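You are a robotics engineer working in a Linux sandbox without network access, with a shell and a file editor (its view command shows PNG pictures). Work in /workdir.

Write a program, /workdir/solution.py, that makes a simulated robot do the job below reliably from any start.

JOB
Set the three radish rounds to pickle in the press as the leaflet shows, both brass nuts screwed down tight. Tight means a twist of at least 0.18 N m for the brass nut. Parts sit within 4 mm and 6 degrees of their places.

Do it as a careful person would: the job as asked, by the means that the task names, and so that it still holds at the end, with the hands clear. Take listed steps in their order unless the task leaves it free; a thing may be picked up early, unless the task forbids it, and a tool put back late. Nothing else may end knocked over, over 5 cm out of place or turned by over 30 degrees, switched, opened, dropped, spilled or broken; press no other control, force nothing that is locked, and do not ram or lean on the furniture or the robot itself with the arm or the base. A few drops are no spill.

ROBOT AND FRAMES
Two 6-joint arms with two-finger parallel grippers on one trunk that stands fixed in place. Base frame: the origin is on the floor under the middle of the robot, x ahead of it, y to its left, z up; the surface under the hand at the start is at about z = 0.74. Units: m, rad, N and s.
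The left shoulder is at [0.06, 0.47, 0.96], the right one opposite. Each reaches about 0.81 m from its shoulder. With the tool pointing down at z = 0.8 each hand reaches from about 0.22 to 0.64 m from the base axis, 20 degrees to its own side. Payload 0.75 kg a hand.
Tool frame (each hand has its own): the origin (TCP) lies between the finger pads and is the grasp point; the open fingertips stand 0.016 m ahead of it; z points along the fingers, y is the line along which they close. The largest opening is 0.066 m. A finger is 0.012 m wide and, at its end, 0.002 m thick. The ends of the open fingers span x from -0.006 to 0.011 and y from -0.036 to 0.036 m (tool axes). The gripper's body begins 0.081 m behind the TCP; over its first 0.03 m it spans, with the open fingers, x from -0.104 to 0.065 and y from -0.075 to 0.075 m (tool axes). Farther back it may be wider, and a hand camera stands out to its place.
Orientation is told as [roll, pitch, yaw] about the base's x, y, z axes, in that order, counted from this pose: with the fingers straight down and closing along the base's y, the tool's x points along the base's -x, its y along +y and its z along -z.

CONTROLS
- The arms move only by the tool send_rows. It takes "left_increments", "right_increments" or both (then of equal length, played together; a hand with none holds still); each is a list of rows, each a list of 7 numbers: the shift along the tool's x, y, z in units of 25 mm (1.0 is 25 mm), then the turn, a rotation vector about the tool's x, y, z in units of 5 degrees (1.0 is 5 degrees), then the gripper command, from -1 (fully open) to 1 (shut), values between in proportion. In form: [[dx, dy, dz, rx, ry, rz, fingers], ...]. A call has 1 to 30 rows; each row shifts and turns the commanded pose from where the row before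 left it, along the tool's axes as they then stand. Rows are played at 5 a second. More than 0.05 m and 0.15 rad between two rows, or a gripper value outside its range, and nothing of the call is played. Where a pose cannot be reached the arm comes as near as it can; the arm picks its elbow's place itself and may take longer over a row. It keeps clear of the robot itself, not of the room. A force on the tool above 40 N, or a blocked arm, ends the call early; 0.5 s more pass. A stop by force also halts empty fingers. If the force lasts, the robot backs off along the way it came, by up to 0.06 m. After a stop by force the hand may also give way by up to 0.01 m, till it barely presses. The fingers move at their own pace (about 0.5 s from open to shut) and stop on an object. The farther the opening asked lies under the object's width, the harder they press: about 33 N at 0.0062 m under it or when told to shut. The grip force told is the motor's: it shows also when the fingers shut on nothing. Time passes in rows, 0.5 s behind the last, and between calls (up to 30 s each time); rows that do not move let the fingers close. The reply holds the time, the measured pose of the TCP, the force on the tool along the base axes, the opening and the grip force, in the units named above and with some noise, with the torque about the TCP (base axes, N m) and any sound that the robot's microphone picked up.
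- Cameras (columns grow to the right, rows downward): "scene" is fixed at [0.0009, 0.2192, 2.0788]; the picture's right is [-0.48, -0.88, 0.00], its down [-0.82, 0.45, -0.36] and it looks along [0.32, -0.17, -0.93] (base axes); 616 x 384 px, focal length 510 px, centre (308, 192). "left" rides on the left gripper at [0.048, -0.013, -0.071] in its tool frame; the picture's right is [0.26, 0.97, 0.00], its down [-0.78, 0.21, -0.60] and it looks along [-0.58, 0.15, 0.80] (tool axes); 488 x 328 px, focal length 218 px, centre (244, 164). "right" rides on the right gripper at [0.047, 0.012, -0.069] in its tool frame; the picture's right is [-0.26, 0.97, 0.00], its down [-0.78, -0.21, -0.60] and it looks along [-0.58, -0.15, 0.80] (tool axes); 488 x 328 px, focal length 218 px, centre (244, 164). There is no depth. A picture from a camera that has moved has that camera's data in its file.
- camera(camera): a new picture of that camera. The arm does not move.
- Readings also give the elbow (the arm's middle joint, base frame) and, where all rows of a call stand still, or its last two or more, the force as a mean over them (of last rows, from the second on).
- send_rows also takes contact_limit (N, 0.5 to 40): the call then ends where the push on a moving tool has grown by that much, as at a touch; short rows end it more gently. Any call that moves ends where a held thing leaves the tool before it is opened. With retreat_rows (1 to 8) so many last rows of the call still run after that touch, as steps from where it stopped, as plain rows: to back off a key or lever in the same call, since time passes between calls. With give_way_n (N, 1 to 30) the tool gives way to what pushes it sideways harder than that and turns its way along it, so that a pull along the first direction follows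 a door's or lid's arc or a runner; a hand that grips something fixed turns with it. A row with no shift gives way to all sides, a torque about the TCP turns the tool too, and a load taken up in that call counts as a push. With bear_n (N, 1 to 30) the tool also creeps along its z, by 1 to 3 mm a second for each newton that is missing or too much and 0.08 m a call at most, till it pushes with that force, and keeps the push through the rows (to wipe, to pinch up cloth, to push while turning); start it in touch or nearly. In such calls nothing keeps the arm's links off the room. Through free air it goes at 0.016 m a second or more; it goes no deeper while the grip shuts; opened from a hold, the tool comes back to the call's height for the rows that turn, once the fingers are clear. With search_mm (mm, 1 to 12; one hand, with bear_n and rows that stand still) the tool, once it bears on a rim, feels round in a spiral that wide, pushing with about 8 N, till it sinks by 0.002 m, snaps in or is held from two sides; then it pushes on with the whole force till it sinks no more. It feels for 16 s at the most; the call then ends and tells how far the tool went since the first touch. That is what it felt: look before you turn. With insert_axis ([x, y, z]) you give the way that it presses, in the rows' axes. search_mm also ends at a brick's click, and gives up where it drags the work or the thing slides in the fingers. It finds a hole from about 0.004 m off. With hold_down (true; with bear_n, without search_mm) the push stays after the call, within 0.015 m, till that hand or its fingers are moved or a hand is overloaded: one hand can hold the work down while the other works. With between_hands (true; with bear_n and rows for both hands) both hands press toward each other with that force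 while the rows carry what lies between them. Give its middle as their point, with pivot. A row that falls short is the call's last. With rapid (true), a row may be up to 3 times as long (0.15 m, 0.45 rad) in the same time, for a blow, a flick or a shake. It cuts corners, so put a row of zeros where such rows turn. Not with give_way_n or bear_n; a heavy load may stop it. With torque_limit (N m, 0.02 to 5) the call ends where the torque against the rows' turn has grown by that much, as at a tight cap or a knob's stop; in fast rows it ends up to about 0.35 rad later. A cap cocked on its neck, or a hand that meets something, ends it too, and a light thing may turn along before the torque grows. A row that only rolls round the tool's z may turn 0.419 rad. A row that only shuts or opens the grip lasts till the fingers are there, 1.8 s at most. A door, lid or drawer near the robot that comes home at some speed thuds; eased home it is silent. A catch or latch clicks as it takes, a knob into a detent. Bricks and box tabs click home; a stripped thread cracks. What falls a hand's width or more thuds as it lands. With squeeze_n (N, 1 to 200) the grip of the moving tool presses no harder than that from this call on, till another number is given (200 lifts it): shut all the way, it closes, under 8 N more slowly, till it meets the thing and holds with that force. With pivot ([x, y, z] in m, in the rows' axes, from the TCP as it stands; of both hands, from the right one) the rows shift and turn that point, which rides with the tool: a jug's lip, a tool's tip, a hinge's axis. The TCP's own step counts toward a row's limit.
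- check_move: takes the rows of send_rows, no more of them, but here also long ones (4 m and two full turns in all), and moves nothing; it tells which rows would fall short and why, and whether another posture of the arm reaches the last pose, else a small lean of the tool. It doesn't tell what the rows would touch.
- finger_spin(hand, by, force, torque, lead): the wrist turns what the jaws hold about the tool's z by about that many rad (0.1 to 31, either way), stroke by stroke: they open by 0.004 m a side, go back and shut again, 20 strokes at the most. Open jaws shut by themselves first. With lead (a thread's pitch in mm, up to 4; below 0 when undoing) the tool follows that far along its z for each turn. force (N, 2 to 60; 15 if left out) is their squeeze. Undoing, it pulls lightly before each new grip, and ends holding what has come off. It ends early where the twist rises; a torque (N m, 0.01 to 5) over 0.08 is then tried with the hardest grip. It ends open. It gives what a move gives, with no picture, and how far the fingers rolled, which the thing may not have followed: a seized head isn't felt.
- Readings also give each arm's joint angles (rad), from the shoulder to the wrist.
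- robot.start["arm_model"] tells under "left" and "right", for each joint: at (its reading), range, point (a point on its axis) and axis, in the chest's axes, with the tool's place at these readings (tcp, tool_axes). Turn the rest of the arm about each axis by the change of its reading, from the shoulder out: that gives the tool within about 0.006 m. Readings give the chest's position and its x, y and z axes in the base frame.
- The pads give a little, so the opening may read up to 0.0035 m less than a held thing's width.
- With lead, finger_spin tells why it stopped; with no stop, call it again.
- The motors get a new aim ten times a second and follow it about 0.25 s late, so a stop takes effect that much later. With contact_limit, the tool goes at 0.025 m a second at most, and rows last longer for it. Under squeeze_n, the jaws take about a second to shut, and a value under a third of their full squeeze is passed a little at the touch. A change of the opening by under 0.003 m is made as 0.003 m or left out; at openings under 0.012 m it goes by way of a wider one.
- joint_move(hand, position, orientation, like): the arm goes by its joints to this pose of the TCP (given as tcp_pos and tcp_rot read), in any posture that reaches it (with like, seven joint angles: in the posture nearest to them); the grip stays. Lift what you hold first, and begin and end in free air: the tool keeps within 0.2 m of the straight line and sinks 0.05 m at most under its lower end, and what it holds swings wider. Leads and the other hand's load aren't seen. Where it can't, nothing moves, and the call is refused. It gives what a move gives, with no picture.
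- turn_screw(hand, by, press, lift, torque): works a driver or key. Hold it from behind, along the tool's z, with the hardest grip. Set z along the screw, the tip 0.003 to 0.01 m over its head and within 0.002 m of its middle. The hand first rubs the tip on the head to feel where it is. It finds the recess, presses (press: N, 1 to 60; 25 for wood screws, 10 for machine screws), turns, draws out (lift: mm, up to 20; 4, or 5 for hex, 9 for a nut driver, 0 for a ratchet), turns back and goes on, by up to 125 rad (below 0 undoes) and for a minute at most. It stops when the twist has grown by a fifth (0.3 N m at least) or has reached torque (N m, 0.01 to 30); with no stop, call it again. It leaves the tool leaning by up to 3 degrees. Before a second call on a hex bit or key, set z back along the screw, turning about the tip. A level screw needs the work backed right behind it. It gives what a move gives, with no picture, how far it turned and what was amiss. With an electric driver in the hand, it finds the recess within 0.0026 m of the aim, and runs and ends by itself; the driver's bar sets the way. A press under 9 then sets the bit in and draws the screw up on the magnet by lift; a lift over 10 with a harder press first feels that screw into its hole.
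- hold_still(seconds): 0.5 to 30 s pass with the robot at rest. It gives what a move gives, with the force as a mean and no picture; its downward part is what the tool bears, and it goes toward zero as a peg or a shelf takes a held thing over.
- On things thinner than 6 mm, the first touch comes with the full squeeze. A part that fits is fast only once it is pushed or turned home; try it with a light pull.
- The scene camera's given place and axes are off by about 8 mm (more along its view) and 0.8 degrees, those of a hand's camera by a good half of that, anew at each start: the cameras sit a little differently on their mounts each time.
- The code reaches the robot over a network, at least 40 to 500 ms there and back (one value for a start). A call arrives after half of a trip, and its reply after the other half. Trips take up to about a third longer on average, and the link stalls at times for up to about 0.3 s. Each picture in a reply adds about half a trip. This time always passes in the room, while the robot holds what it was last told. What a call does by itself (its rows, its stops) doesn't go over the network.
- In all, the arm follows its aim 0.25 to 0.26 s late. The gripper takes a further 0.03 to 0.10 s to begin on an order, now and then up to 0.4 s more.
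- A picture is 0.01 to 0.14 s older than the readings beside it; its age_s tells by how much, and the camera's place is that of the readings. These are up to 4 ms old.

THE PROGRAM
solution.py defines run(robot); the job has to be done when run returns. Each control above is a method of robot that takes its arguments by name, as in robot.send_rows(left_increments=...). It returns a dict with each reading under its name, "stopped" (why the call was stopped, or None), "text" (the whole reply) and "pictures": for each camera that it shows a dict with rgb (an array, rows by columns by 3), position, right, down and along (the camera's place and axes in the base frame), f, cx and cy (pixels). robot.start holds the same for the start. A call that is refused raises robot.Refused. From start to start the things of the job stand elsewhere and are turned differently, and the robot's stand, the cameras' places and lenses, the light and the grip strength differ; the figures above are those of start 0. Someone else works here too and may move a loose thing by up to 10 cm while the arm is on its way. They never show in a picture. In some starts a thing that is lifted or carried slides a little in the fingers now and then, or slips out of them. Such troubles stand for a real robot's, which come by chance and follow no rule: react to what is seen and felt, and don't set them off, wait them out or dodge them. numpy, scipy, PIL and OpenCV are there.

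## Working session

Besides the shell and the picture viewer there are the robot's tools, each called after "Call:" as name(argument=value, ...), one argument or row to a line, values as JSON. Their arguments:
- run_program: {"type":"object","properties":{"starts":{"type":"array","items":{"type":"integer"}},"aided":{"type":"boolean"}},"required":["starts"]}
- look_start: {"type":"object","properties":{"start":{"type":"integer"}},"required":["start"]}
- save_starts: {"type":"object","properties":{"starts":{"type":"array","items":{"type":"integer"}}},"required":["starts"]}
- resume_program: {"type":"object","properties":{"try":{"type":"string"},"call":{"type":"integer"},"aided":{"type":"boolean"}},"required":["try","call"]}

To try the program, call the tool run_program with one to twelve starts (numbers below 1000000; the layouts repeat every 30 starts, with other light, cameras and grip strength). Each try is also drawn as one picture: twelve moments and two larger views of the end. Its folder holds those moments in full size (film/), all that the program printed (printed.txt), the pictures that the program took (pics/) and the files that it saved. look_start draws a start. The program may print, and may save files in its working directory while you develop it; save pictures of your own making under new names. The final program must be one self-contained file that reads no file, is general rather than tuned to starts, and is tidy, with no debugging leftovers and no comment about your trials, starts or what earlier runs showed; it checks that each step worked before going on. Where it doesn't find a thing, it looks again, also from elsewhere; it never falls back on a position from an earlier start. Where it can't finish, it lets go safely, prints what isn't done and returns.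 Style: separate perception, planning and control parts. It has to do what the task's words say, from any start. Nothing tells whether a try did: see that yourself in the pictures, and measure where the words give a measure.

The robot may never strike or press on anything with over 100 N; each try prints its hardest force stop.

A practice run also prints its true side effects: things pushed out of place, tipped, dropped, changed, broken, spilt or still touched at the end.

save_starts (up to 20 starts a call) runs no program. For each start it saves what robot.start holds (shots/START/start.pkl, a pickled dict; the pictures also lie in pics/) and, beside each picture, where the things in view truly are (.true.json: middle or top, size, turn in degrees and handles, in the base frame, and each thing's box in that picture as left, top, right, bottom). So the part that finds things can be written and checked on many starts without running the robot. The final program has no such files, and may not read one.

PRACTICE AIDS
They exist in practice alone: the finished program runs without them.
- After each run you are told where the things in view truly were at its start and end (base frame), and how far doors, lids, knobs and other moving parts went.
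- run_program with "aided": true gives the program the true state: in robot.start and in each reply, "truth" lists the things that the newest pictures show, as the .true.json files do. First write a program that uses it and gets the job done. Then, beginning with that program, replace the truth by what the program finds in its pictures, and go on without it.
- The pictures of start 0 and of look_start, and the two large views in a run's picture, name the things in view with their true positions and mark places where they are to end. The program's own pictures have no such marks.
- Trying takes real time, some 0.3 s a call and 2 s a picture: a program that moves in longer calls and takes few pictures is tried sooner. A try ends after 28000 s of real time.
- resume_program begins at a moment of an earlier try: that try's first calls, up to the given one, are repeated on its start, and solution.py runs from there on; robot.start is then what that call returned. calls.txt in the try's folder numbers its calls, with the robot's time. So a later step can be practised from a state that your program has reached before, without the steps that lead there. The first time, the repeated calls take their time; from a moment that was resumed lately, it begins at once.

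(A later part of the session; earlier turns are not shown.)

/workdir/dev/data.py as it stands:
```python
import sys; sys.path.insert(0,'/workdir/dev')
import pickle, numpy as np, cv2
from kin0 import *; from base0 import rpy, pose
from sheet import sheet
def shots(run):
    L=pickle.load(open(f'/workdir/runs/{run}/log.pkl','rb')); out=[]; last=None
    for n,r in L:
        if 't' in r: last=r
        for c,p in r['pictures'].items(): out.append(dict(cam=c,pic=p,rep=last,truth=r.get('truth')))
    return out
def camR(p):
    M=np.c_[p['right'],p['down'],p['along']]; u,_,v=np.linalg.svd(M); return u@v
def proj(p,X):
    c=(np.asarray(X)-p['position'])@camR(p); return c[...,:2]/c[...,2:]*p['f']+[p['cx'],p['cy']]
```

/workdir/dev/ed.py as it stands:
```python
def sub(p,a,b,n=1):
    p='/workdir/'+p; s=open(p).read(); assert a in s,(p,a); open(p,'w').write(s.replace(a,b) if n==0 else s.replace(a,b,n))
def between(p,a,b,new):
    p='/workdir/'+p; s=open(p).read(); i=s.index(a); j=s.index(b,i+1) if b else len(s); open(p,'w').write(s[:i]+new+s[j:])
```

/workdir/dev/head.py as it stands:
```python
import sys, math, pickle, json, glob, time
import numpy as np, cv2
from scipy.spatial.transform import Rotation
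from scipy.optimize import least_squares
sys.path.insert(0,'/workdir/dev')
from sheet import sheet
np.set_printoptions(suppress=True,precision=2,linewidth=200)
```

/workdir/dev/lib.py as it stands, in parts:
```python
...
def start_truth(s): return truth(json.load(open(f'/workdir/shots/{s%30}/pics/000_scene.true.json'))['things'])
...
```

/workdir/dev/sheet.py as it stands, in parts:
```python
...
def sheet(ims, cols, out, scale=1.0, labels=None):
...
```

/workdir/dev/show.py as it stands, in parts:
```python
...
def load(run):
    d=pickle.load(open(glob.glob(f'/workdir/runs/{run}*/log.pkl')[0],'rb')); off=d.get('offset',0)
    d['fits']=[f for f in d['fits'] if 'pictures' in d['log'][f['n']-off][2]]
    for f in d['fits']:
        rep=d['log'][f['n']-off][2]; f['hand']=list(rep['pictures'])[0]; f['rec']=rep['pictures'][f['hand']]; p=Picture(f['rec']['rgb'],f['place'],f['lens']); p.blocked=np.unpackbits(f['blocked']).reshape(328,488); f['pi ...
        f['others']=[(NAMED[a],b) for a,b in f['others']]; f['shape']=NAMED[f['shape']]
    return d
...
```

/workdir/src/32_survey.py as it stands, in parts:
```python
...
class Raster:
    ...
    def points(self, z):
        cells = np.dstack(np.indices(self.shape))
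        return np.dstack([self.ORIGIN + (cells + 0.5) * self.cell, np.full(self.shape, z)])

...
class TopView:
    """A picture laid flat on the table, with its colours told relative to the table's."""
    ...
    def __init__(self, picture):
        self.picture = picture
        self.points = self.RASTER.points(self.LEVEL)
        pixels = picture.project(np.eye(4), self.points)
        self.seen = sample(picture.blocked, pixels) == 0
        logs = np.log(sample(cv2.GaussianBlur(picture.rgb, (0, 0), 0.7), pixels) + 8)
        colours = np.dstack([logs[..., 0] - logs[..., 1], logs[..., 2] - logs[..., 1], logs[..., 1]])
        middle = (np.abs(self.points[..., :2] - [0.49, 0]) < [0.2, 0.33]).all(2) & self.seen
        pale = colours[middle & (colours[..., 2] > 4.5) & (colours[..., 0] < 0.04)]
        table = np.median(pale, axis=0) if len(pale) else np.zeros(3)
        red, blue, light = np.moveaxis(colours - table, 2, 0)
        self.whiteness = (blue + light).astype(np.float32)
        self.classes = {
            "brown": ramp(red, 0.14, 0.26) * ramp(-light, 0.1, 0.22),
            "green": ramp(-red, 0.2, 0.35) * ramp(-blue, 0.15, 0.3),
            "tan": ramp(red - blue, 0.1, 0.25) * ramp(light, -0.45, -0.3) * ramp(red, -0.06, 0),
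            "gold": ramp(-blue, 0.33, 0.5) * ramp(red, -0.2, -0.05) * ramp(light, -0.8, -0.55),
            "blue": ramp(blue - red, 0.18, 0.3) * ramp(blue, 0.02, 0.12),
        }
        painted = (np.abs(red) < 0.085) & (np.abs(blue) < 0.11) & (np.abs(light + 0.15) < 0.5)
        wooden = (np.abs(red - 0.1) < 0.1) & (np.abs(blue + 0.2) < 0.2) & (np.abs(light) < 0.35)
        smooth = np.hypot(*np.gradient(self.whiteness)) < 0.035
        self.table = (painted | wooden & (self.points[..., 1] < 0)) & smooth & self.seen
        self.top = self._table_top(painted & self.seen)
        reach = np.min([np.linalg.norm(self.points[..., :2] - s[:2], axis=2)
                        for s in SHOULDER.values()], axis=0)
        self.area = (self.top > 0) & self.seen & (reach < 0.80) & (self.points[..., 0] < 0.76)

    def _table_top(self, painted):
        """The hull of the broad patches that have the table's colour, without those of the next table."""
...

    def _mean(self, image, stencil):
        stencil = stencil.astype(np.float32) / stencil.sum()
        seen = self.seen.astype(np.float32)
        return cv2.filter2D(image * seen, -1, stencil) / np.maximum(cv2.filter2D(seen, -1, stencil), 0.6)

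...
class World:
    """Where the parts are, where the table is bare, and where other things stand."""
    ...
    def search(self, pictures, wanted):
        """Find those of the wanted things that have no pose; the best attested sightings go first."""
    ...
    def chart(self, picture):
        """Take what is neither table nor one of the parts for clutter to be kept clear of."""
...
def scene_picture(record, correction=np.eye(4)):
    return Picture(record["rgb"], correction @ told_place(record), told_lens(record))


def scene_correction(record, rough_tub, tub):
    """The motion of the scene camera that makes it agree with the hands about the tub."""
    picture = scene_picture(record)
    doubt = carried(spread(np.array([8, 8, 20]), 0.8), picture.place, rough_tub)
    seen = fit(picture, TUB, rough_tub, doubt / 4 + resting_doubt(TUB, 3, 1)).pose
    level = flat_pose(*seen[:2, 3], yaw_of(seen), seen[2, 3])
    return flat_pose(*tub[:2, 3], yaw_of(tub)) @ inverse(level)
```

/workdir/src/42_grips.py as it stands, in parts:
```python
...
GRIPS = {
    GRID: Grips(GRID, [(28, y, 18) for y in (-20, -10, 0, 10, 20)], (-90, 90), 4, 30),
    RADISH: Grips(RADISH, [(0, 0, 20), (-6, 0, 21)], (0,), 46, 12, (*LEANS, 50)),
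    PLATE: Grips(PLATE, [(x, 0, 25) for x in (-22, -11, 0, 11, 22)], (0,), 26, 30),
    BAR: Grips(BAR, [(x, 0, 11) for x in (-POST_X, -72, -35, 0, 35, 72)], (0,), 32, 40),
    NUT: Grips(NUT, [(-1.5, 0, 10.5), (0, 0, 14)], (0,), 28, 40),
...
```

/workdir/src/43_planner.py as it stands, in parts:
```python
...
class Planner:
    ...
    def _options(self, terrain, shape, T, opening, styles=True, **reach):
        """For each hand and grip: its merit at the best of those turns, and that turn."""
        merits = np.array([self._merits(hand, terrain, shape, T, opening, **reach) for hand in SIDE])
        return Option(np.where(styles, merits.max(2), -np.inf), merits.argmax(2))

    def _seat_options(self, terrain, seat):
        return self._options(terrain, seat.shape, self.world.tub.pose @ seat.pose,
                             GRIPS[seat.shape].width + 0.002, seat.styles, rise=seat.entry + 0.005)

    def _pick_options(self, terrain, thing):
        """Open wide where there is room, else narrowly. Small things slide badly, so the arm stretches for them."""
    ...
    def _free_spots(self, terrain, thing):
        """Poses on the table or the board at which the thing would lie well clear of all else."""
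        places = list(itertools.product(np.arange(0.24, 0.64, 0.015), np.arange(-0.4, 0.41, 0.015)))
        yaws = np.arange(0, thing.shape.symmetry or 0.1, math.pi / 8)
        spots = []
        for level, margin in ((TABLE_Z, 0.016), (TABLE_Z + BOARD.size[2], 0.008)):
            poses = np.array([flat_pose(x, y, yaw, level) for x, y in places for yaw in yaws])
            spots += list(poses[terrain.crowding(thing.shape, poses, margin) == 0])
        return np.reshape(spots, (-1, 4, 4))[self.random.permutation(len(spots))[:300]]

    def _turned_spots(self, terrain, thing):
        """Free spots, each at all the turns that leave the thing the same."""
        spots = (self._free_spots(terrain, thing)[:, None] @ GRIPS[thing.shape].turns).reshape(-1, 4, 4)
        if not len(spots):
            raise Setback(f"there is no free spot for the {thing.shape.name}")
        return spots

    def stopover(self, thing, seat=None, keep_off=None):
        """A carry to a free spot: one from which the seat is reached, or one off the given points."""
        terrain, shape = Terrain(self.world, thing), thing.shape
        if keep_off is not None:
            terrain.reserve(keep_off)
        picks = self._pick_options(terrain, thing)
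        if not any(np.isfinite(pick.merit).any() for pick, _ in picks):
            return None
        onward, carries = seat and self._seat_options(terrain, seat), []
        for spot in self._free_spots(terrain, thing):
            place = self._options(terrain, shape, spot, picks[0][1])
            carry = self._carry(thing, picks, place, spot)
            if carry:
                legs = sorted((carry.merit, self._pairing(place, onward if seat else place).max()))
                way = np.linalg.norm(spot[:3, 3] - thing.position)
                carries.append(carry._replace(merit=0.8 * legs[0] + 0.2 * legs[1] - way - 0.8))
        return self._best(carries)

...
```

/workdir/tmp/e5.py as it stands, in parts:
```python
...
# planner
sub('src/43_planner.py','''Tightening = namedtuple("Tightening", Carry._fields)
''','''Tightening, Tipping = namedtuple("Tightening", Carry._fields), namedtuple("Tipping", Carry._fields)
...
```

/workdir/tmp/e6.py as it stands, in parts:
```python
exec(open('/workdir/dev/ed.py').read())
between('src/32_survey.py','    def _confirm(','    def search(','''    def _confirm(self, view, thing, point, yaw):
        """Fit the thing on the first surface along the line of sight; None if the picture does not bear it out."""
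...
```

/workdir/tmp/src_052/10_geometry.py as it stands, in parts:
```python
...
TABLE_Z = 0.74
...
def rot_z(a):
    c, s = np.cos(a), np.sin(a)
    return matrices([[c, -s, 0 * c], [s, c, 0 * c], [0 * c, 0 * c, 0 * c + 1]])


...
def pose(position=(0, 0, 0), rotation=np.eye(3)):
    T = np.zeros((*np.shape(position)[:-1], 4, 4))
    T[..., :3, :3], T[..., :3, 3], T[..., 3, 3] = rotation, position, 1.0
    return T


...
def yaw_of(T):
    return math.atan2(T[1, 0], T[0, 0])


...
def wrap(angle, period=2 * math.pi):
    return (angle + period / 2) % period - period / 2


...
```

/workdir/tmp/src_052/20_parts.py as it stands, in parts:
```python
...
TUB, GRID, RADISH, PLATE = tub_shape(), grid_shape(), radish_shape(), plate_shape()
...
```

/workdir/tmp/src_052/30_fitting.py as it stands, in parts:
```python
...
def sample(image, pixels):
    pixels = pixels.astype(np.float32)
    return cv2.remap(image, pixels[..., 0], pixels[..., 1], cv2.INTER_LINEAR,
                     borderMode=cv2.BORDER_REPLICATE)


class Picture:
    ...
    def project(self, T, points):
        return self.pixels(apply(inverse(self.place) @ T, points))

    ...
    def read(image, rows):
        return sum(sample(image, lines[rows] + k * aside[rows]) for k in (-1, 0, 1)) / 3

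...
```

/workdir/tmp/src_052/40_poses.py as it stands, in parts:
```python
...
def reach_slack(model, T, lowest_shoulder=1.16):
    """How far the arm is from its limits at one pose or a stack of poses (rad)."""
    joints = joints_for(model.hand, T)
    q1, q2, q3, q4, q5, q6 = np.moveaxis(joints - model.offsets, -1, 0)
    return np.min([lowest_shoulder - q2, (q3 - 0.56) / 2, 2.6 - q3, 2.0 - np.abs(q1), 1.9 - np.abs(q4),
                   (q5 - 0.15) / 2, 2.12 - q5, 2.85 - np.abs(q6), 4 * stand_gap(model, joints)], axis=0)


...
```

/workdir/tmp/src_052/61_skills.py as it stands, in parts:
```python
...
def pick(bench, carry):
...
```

View /workdir/tmp/a.png

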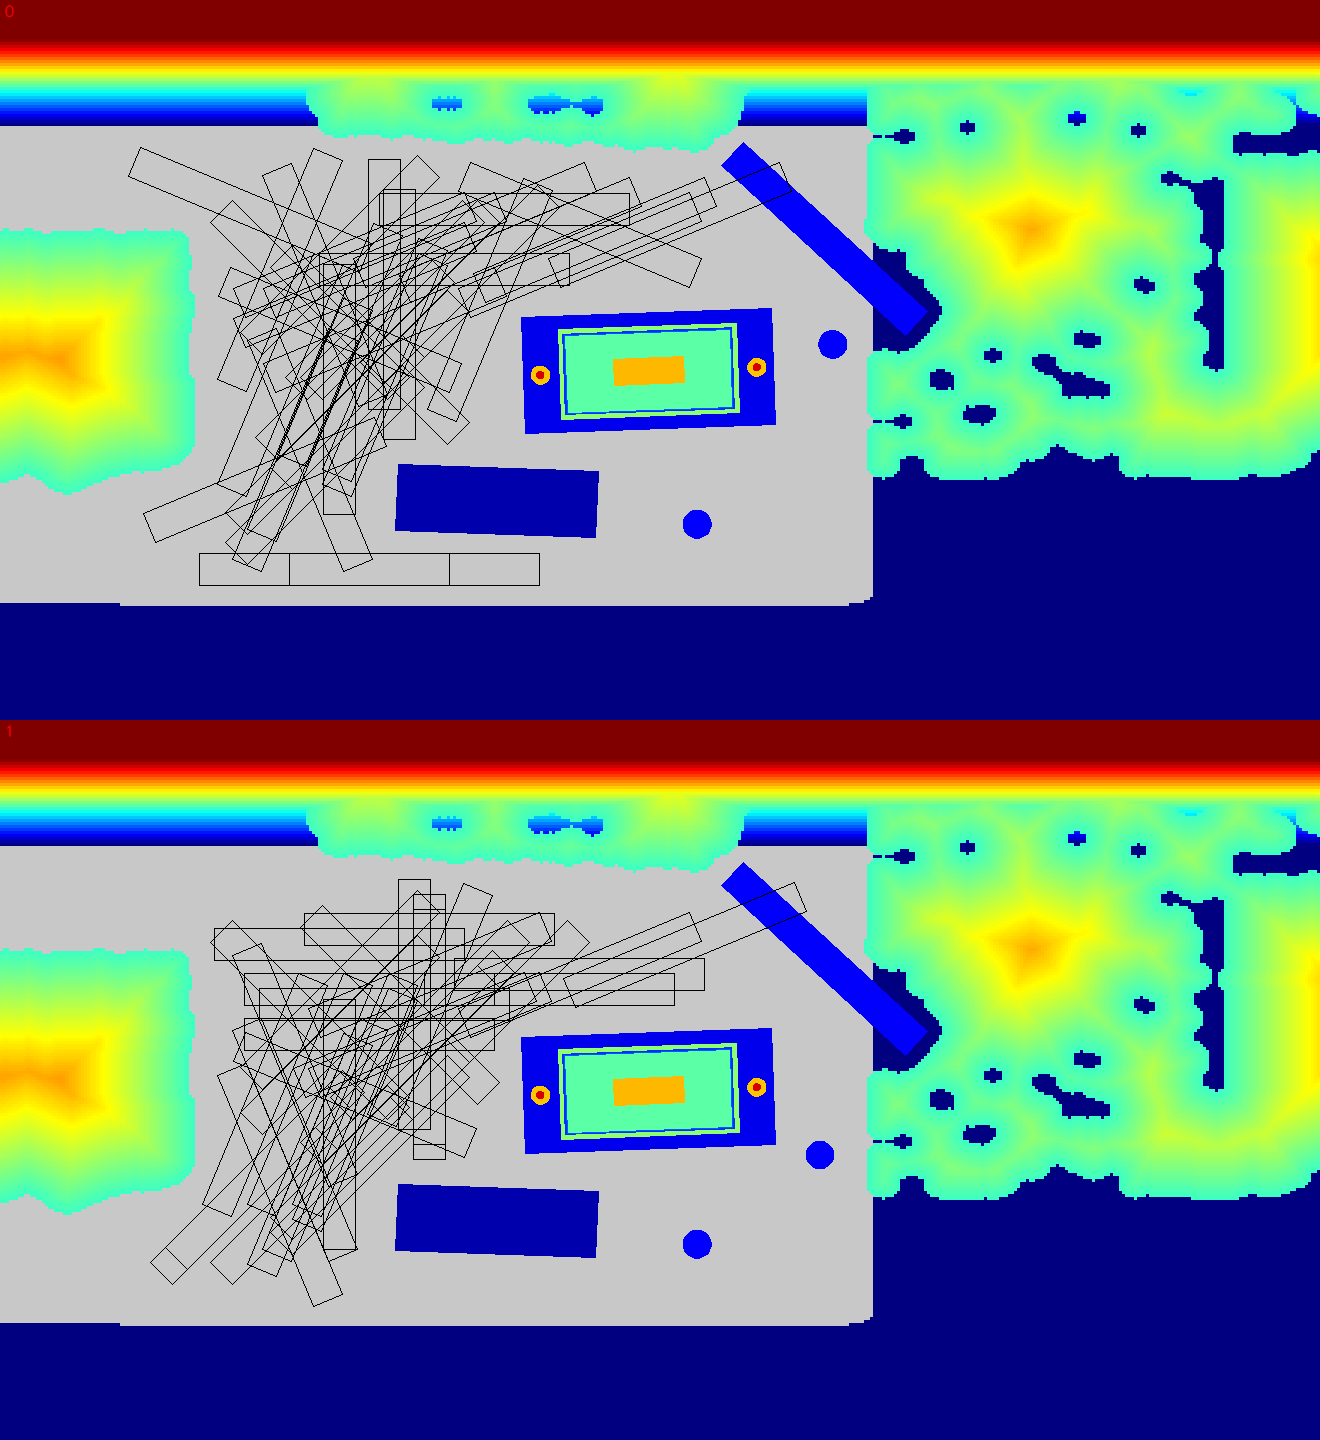

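```bash
cd /workdir; cat > dev/s5.py <<'E'
exec(open('/workdir/dev/lib.py').read())
if not os.path.exists('tmp/scenes.pkl') or len(sys.argv)>2:
    recs={}
    for f in sorted(glob.glob('runs/0[3-9]*/log.pkl')):
        d=pickle.load(open(f,'rb'))
        if not isinstance(d,dict) or d.get('offset') or 'log' not in d: continue
        r=[rep for n,kw,rep in d['log'][:30] if n=='camera' and kw['camera']=='scene']
        s=int(f.split('start')[1].split('/')[0])
        if r: recs[s]=r[0]['pictures']['scene']
    pickle.dump(recs,open('tmp/scenes.pkl','wb'))
recs=pickle.load(open('tmp/scenes.pkl','rb')); print(sorted(recs))
def world_of(s):
    r=recs.get(s) or pickle.load(open(f'shots/{s}/start.pkl','rb'))['pictures']['scene']; tr=start_truth(s)
    W=World(); W.search([scene_picture(r)],[W.tub]); tub=[T for sh,T in tr if sh is TUB][0]
    if W.tub.pose is None or np.linalg.norm((W.tub.pose-tub)[:2,3])>.06: p=scene_picture(r)
    else:
        if abs(wrap(yaw_of(tub)-yaw_of(W.tub.pose)))>1: tub=tub@pose(rotation=rot_z(math.pi))
        p=scene_picture(r,scene_correction(r,W.tub.pose,tub))
    W=World()
    for sh,T in tr: next(t for t in W.things if t.kind is sh and t.pose is None).pose=T
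    return W,p
if __name__=='__main__':
  ims=[]; ss=eval(sys.argv[1])
  for s in ss:
    W,p=world_of(s); W.chart(p); v=TopView(p)
    im=sample(p.rgb,p.project(np.eye(4),v.points))[...,::-1].astype(np.uint8).copy()
    c=W.clutter>TABLE_Z+.01; im[c]=im[c]*[.5,.5,1]; im[W.bare]=im[W.bare]*[.8,1,.8]
    ims.append(cv2.resize(im[::-1,::-1],None,fx=.85,fy=.85,interpolation=cv2.INTER_AREA))
  sheet(ims,5,'/workdir/tmp/a.png',1,ss)
E
python dev/s5.py "sorted(recs)" 1
```

```text
[0, 1, 2, 3, 4, 5, 6, 7, 8, 9, 10, 11, 12, 13, 14, 15, 16, 17, 18, 19, 20, 21, 22, 23, 24, 25, 26, 29, 30, 33, 41, 57, 58, 60, 65]
```

View /workdir/tmp/a.png

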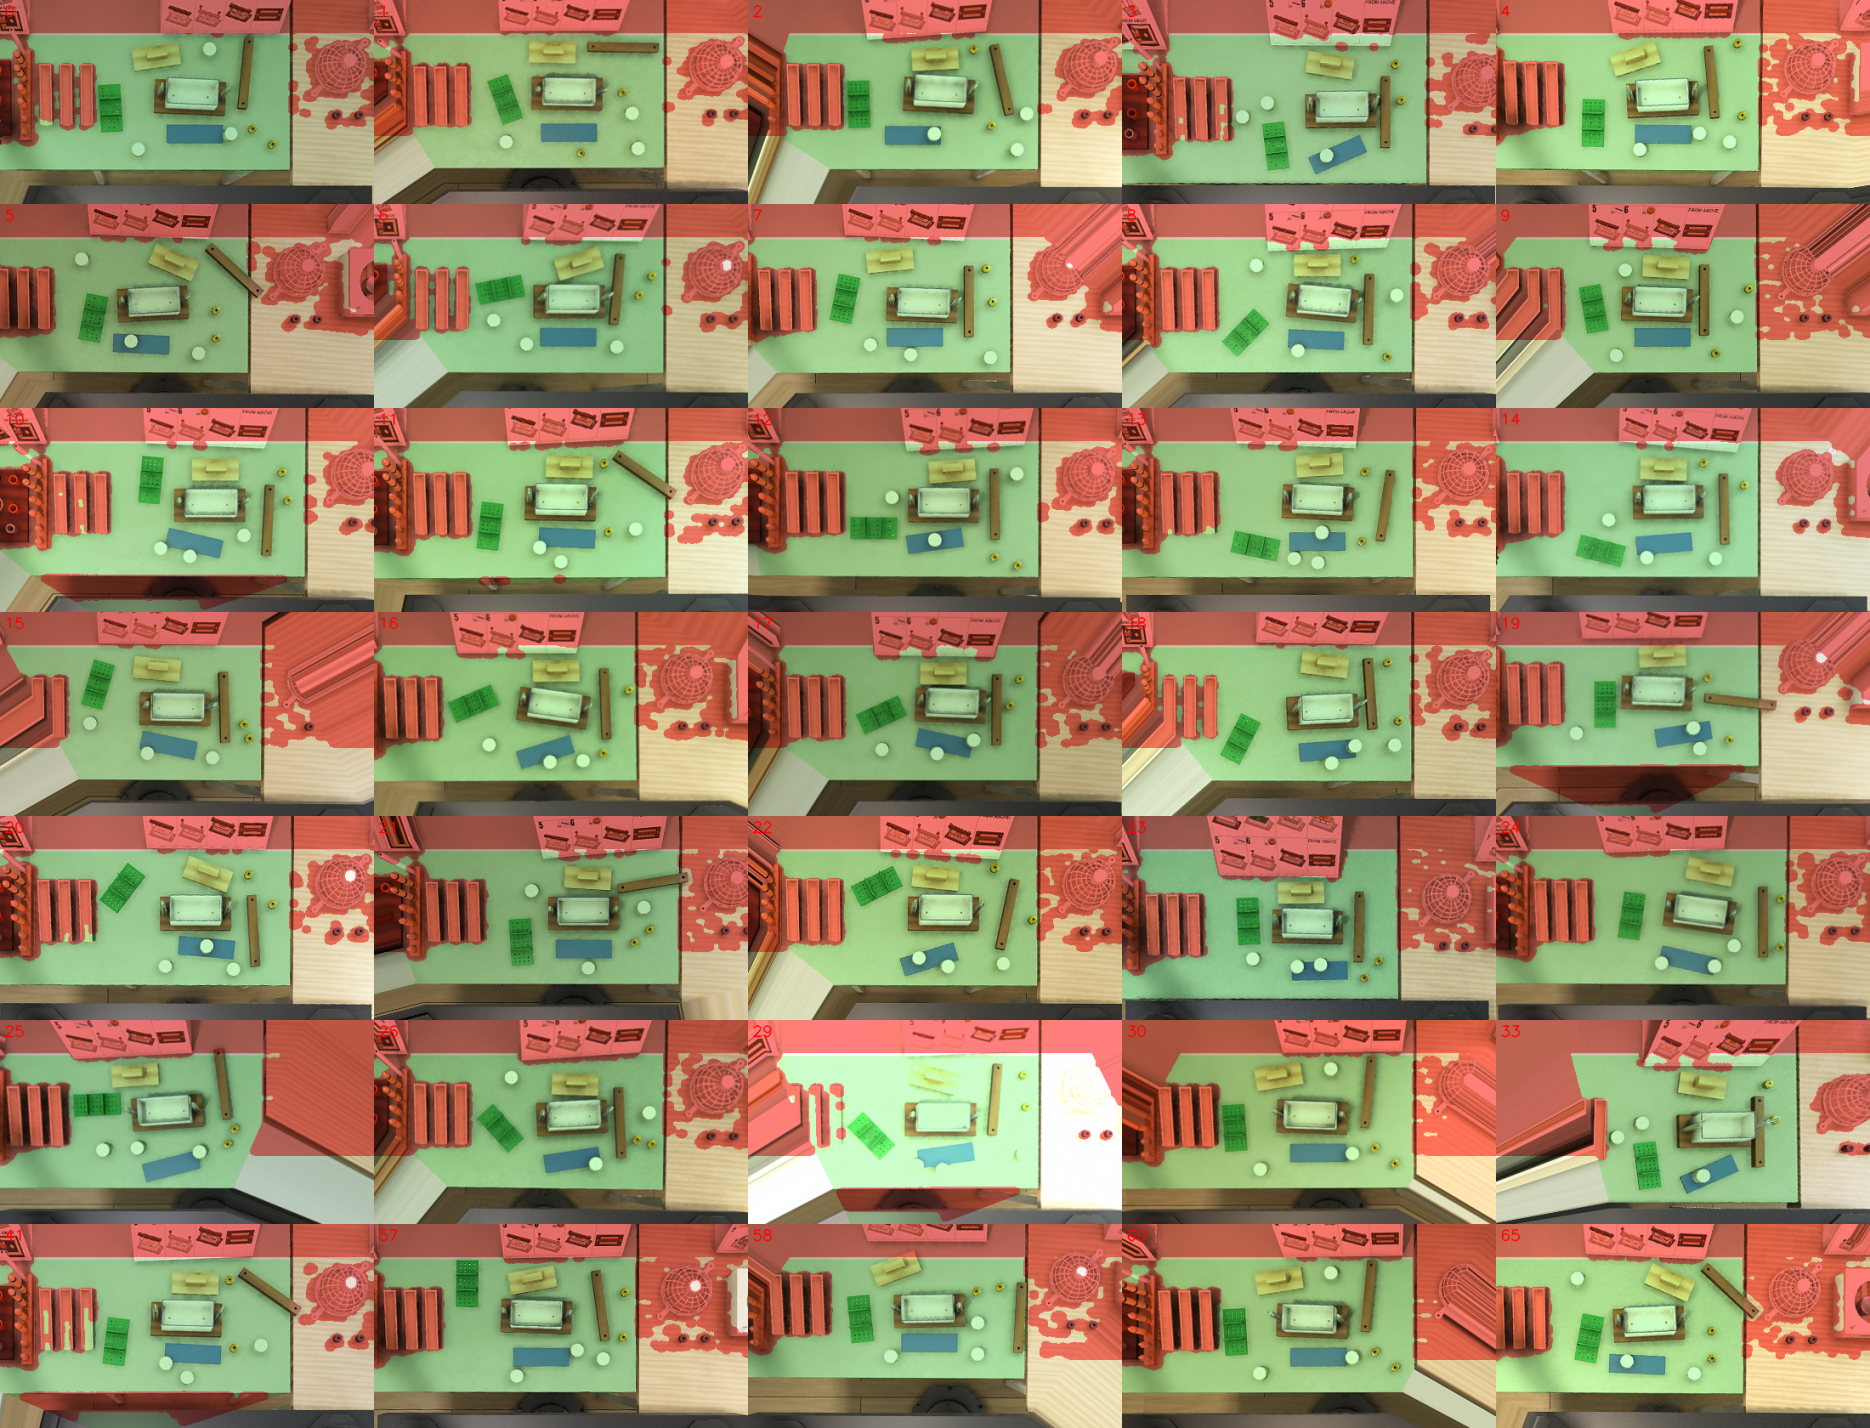

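```bash
cd /workdir; cat > dev/s6.py <<'E'
import sys; argv=sys.argv; sys.argv=['x']; __name__='m'
exec(open('/workdir/dev/s5.py').read())
ims=[]; ss=eval(argv[1])
for s in ss:
    W,p=world_of(s); v=TopView(p); px=p.project(np.eye(4),v.points)
    logs=np.log(sample(cv2.GaussianBlur(p.rgb,(0,0),.7),px)+8); c=np.dstack([logs[...,0]-logs[...,1],logs[...,2]-logs[...,1],logs[...,1]])
    off=(v.top==0)&v.seen&(v.points[...,1]<0)&(np.abs(v.points[...,0]-.48)<.22)
    tab=np.median(c[v.area&v.table],0); wood=np.median(c[off],0) if off.any() else tab; d=c-wood
    g=np.hypot(*np.gradient(v.whiteness)); bare=off&(v.points[...,0]<.38)
    print(s,'wood-table',wood-tab,'sd',d[bare].std(0) if bare.any() else 0,'grad',np.percentile(g[bare],[50,90,99]).round(3) if bare.any() else 0)
    im=sample(p.rgb,px)[...,::-1].astype(np.uint8); G=lambda a:cv2.cvtColor(np.clip(a,0,255).astype(np.uint8),cv2.COLOR_GRAY2BGR)
    ims.append(np.hstack([x[::-1,:150][:,::-1] for x in (im,G(128+800*(d[...,1]-d[...,0])),G(128+400*d[...,2]),G(2000*g))]))
sheet(ims,3,'/workdir/tmp/a.png',1,ss)
E
python dev/s6.py "[1,4,5,9,11,14,17,19,21,23,29,41,57,58,65]"
```

```text
[0, 1, 2, 3, 4, 5, 6, 7, 8, 9, 10, 11, 12, 13, 14, 15, 16, 17, 18, 19, 20, 21, 22, 23, 24, 25, 26, 29, 30, 33, 41, 57, 58, 60, 65]
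1 wood-table [ 0.11 -0.08 -0.  ] sd [0.02 0.03 0.13] grad [0.02 0.04 0.4 ]
4 wood-table [ 0.12 -0.09 -0.01] sd [0.02 0.03 0.13] grad [0.03 0.05 0.46]
5 wood-table [ 0.11 -0.04  0.04] sd [0.02 0.04 0.14] grad [0.02 0.04 0.53]
9 wood-table [ 0.12 -0.09 -0.01] sd [0.02 0.04 0.14] grad [0.03 0.05 0.58]
11 wood-table [0.09 0.   0.07] sd [0.02 0.05 0.15] grad [0.02 0.03 0.52]
14 wood-table [ 0.1  -0.03  0.03] sd [0.01 0.03 0.11] grad [0.02 0.03 0.36]
17 wood-table [ 0.14 -0.09 -0.04] sd [0.02 0.03 0.13] grad [0.03 0.05 0.44]
19 wood-table [ 0.11 -0.07  0.07] sd [0.02 0.04 0.15] grad [0.02 0.03 0.33]
21 wood-table [ 0.12 -0.05  0.08] sd [0.02 0.04 0.17] grad [0.03 0.05 0.52]
23 wood-table [ 0.18 -0.11 -0.05] sd [0.02 0.03 0.17] grad [0.03 0.06 0.45]
29 wood-table [ 0. -0. -0.] sd [0.01 0.03 0.09] grad [0.   0.   0.34]
41 wood-table [ 0.12 -0.07 -0.03] sd [0.01 0.03 0.14] grad [0.02 0.04 0.46]
57 wood-table [ 0.14 -0.07  0.04] sd [0.01 0.03 0.12] grad [0.03 0.04 0.35]
58 wood-table [ 0.12 -0.08  0.01] sd [0.03 0.09 0.53] grad [0.03 0.17 0.46]
65 wood-table [ 0.14 -0.07 -0.05] sd [0.02 0.03 0.12] grad [0.03 0.05 0.46]
```

View /workdir/tmp/a.png

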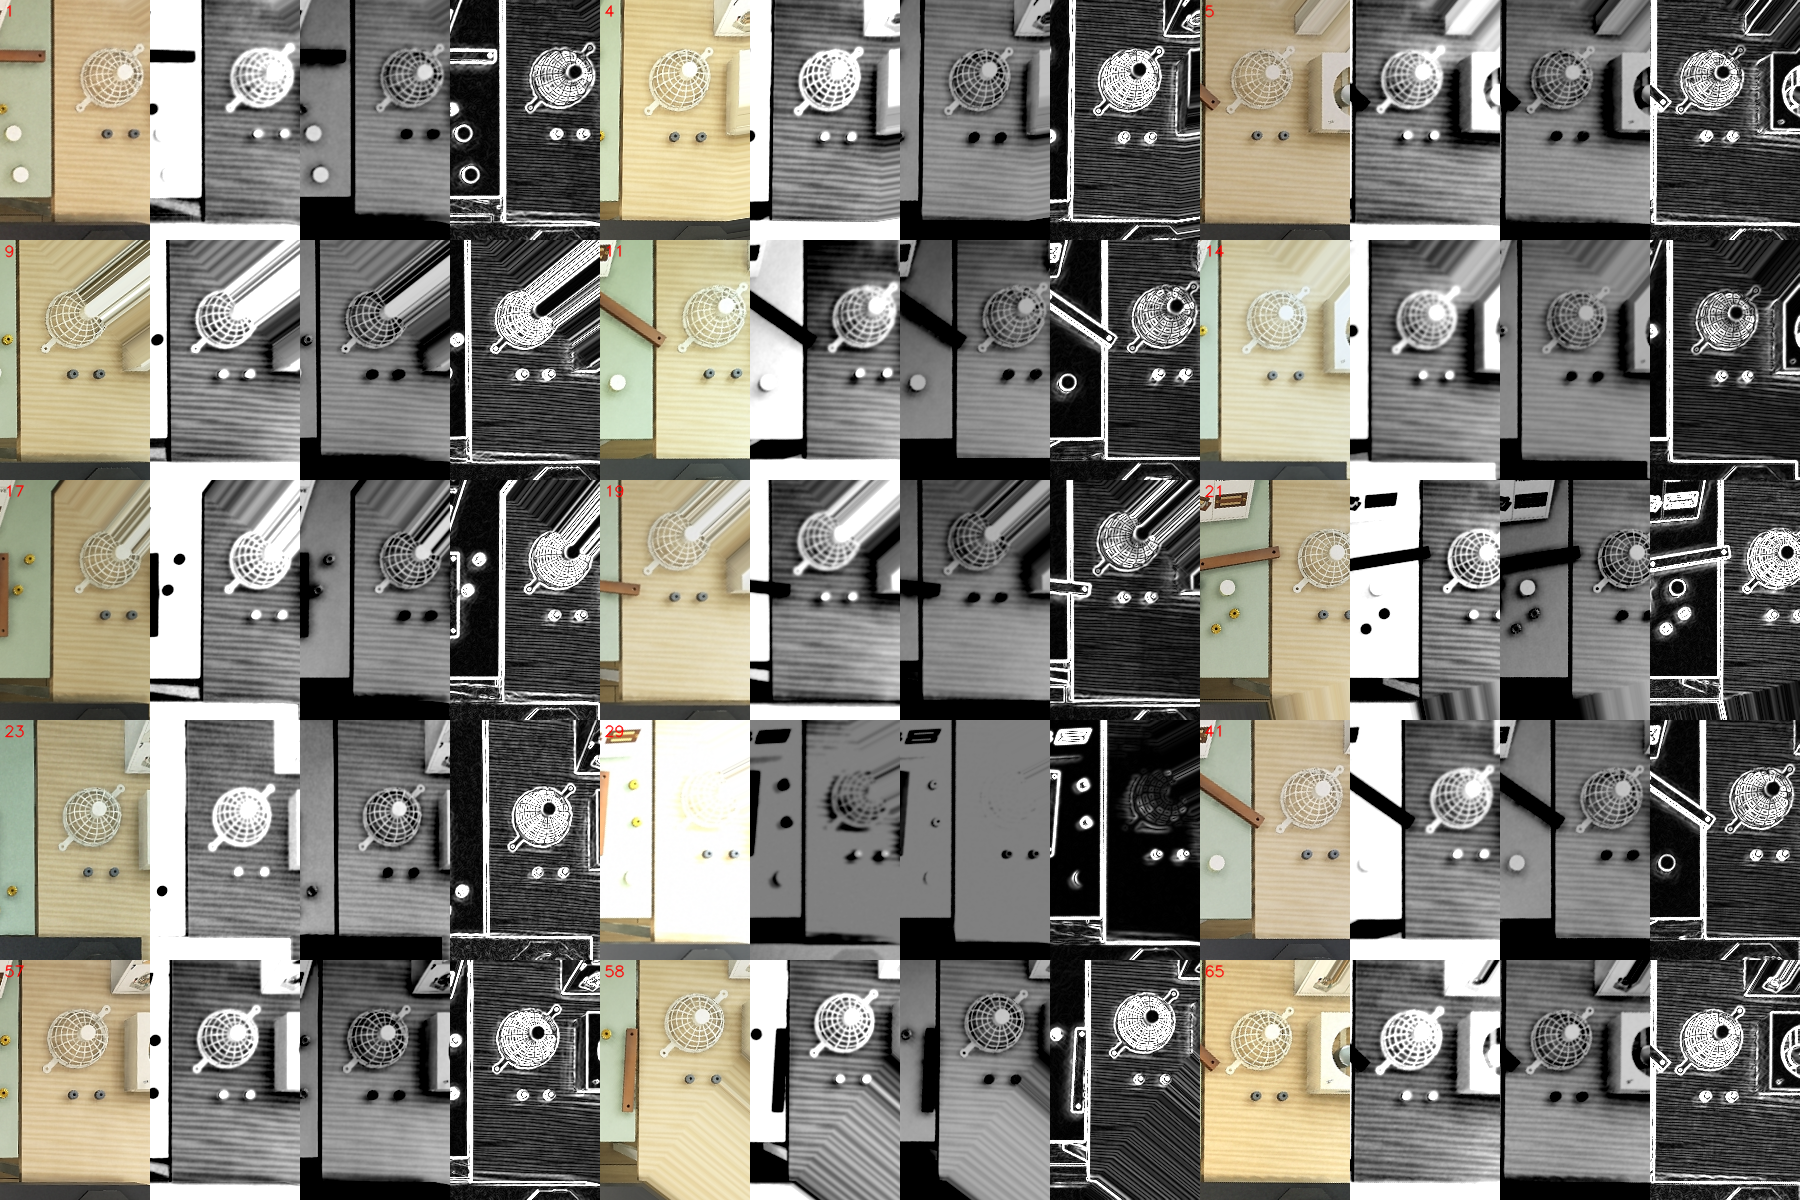

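```bash
cd /workdir; cat > tmp/e.py <<'E'
exec(open('/workdir/dev/ed.py').read())
f='src/32_survey.py'
between(f,'''        wooden = (np.abs(red - 0.1)''','''        reach = np.min([np.linalg''','''        rough = np.hypot(*np.gradient(self.whiteness))
        self.top = self._table_top(painted & self.seen)
        self.table = painted & (rough < 0.035) & self.seen | self._next_table(red - blue, light, rough)
''')
sub(f,'''    def _mean(self, image, stencil):''','''    def _next_table(self, yellow, light, rough):
        """Where the table that adjoins on the right shows its usual colour and grain."""
        beside = (self.top == 0) & self.seen & (self.points[..., 1] < 0)
        usual = beside & (np.abs(self.points[..., 0] - 0.48) < 0.22)
        if not usual.any():
            return usual
        return (beside & (np.abs(yellow - np.median(yellow[usual]) - 0.04) < 0.13)
                & (np.abs(light - np.median(light[usual])) < 0.35)
                & (rough < np.clip(2.5 * np.median(rough[usual]), 0.035, 0.09)))

    def _mean(self, image, stencil):''')
f='src/43_planner.py'
sub(f,"[self.random.permutation(len(spots))[:300]]","[self.random.permutation(len(spots))]")
sub(f,"(self._free_spots(terrain, thing)[:, None] @","(self._free_spots(terrain, thing)[:300, None] @")
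between(f,'''        picks = self._pick_options(terrain, thing)
        if not any(np.isfinite''','''            place = self._options(terrain, shape, spot, picks[0][1])''','''        picks, onward, carries = self._pick_options(terrain, thing), seat and self._seat_options(terrain, seat), []
        for spot in itertools.islice(self._spots_in_reach(terrain, thing, picks), 200):
''')
sub(f,'''    def stopover(self, thing, seat=None, keep_off=None):''','''    def _spots_in_reach(self, terrain, thing, picks):
        """The free spots to which a hand gets with a grip by which it can take the thing."""
        grips, usable = GRIPS[thing.shape], np.isfinite([pick.merit for pick, _ in picks]).any(0)
        for spot in self._free_spots(terrain, thing) if usable.any() else ():
            if any((reach_slack(model, (spot @ grips.turns)[:, None] @ grips.poses[styles]) > 0).any()
                   for model, styles in zip(self.models.values(), usable)):
                yield spot

    def stopover(self, thing, seat=None, keep_off=None):''')
E
python tmp/e.py; sed -n '/def _free_spots/,/def righting/p' src/43_planner.py; python dev/s5.py "sorted(recs)"
```

```text
    def _free_spots(self, terrain, thing):
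        """Poses on the table or the board at which the thing would lie well clear of all else."""
        places = list(itertools.product(np.arange(0.24, 0.64, 0.015), np.arange(-0.4, 0.41, 0.015)))
        yaws = np.arange(0, thing.shape.symmetry or 0.1, math.pi / 8)
        spots = []
        for level, margin in ((TABLE_Z, 0.016), (TABLE_Z + BOARD.size[2], 0.008)):
            poses = np.array([flat_pose(x, y, yaw, level) for x, y in places for yaw in yaws])
            spots += list(poses[terrain.crowding(thing.shape, poses, margin) == 0])
        return np.reshape(spots, (-1, 4, 4))[self.random.permutation(len(spots))]

    def _turned_spots(self, terrain, thing):
        """Free spots, each at all the turns that leave the thing the same."""
        spots = (self._free_spots(terrain, thing)[:300, None] @ GRIPS[thing.shape].turns).reshape(-1, 4, 4)
        if not len(spots):
            raise Setback(f"there is no free spot for the {thing.shape.name}")
        return spots

    def _spots_in_reach(self, terrain, thing, picks):
        """The free spots to which a hand gets with a grip by which it can take the thing."""
        grips, usable = GRIPS[thing.shape], np.isfinite([pick.merit for pick, _ in picks]).any(0)
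        for spot in self._free_spots(terrain, thing) if usable.any() else ():
            if any((reach_slack(model, (spot @ grips.turns)[:, None] @ grips.poses[styles]) > 0).any()
                   for model, styles in zip(self.models.values(), usable)):
                yield spot

    def stopover(self, thing, seat=None, keep_off=None):
        """A carry to a free spot: one from which the seat is reached, or one off the given points."""
        terrain, shape = Terrain(self.world, thing), thing.shape
        if keep_off is not None:
            terrain.reserve(keep_off)
        picks, onward, carries = self._pick_options(terrain, thing), seat and self._seat_options(terrain, seat), []
        for spot in itertools.islice(self._spots_in_reach(terrain, thing, picks), 200):
            place = self._options(terrain, shape, spot, picks[0][1])
            carry = self._carry(thing, picks, place, spot)
            if carry:
                legs = sorted((carry.merit, self._pairing(place, onward if seat else place).max()))
                way = np.linalg.norm(spot[:3, 3] - thing.position)
                carries.append(carry._replace(merit=0.8 * legs[0] + 0.2 * legs[1] - way - 0.8))
        return self._best(carries)

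    def righting(self, nut):
[0, 1, 2, 3, 4, 5, 6, 7, 8, 9, 10, 11, 12, 13, 14, 15, 16, 17, 18, 19, 20, 21, 22, 23, 24, 25, 26, 29, 30, 33, 41, 57, 58, 60, 65]
```

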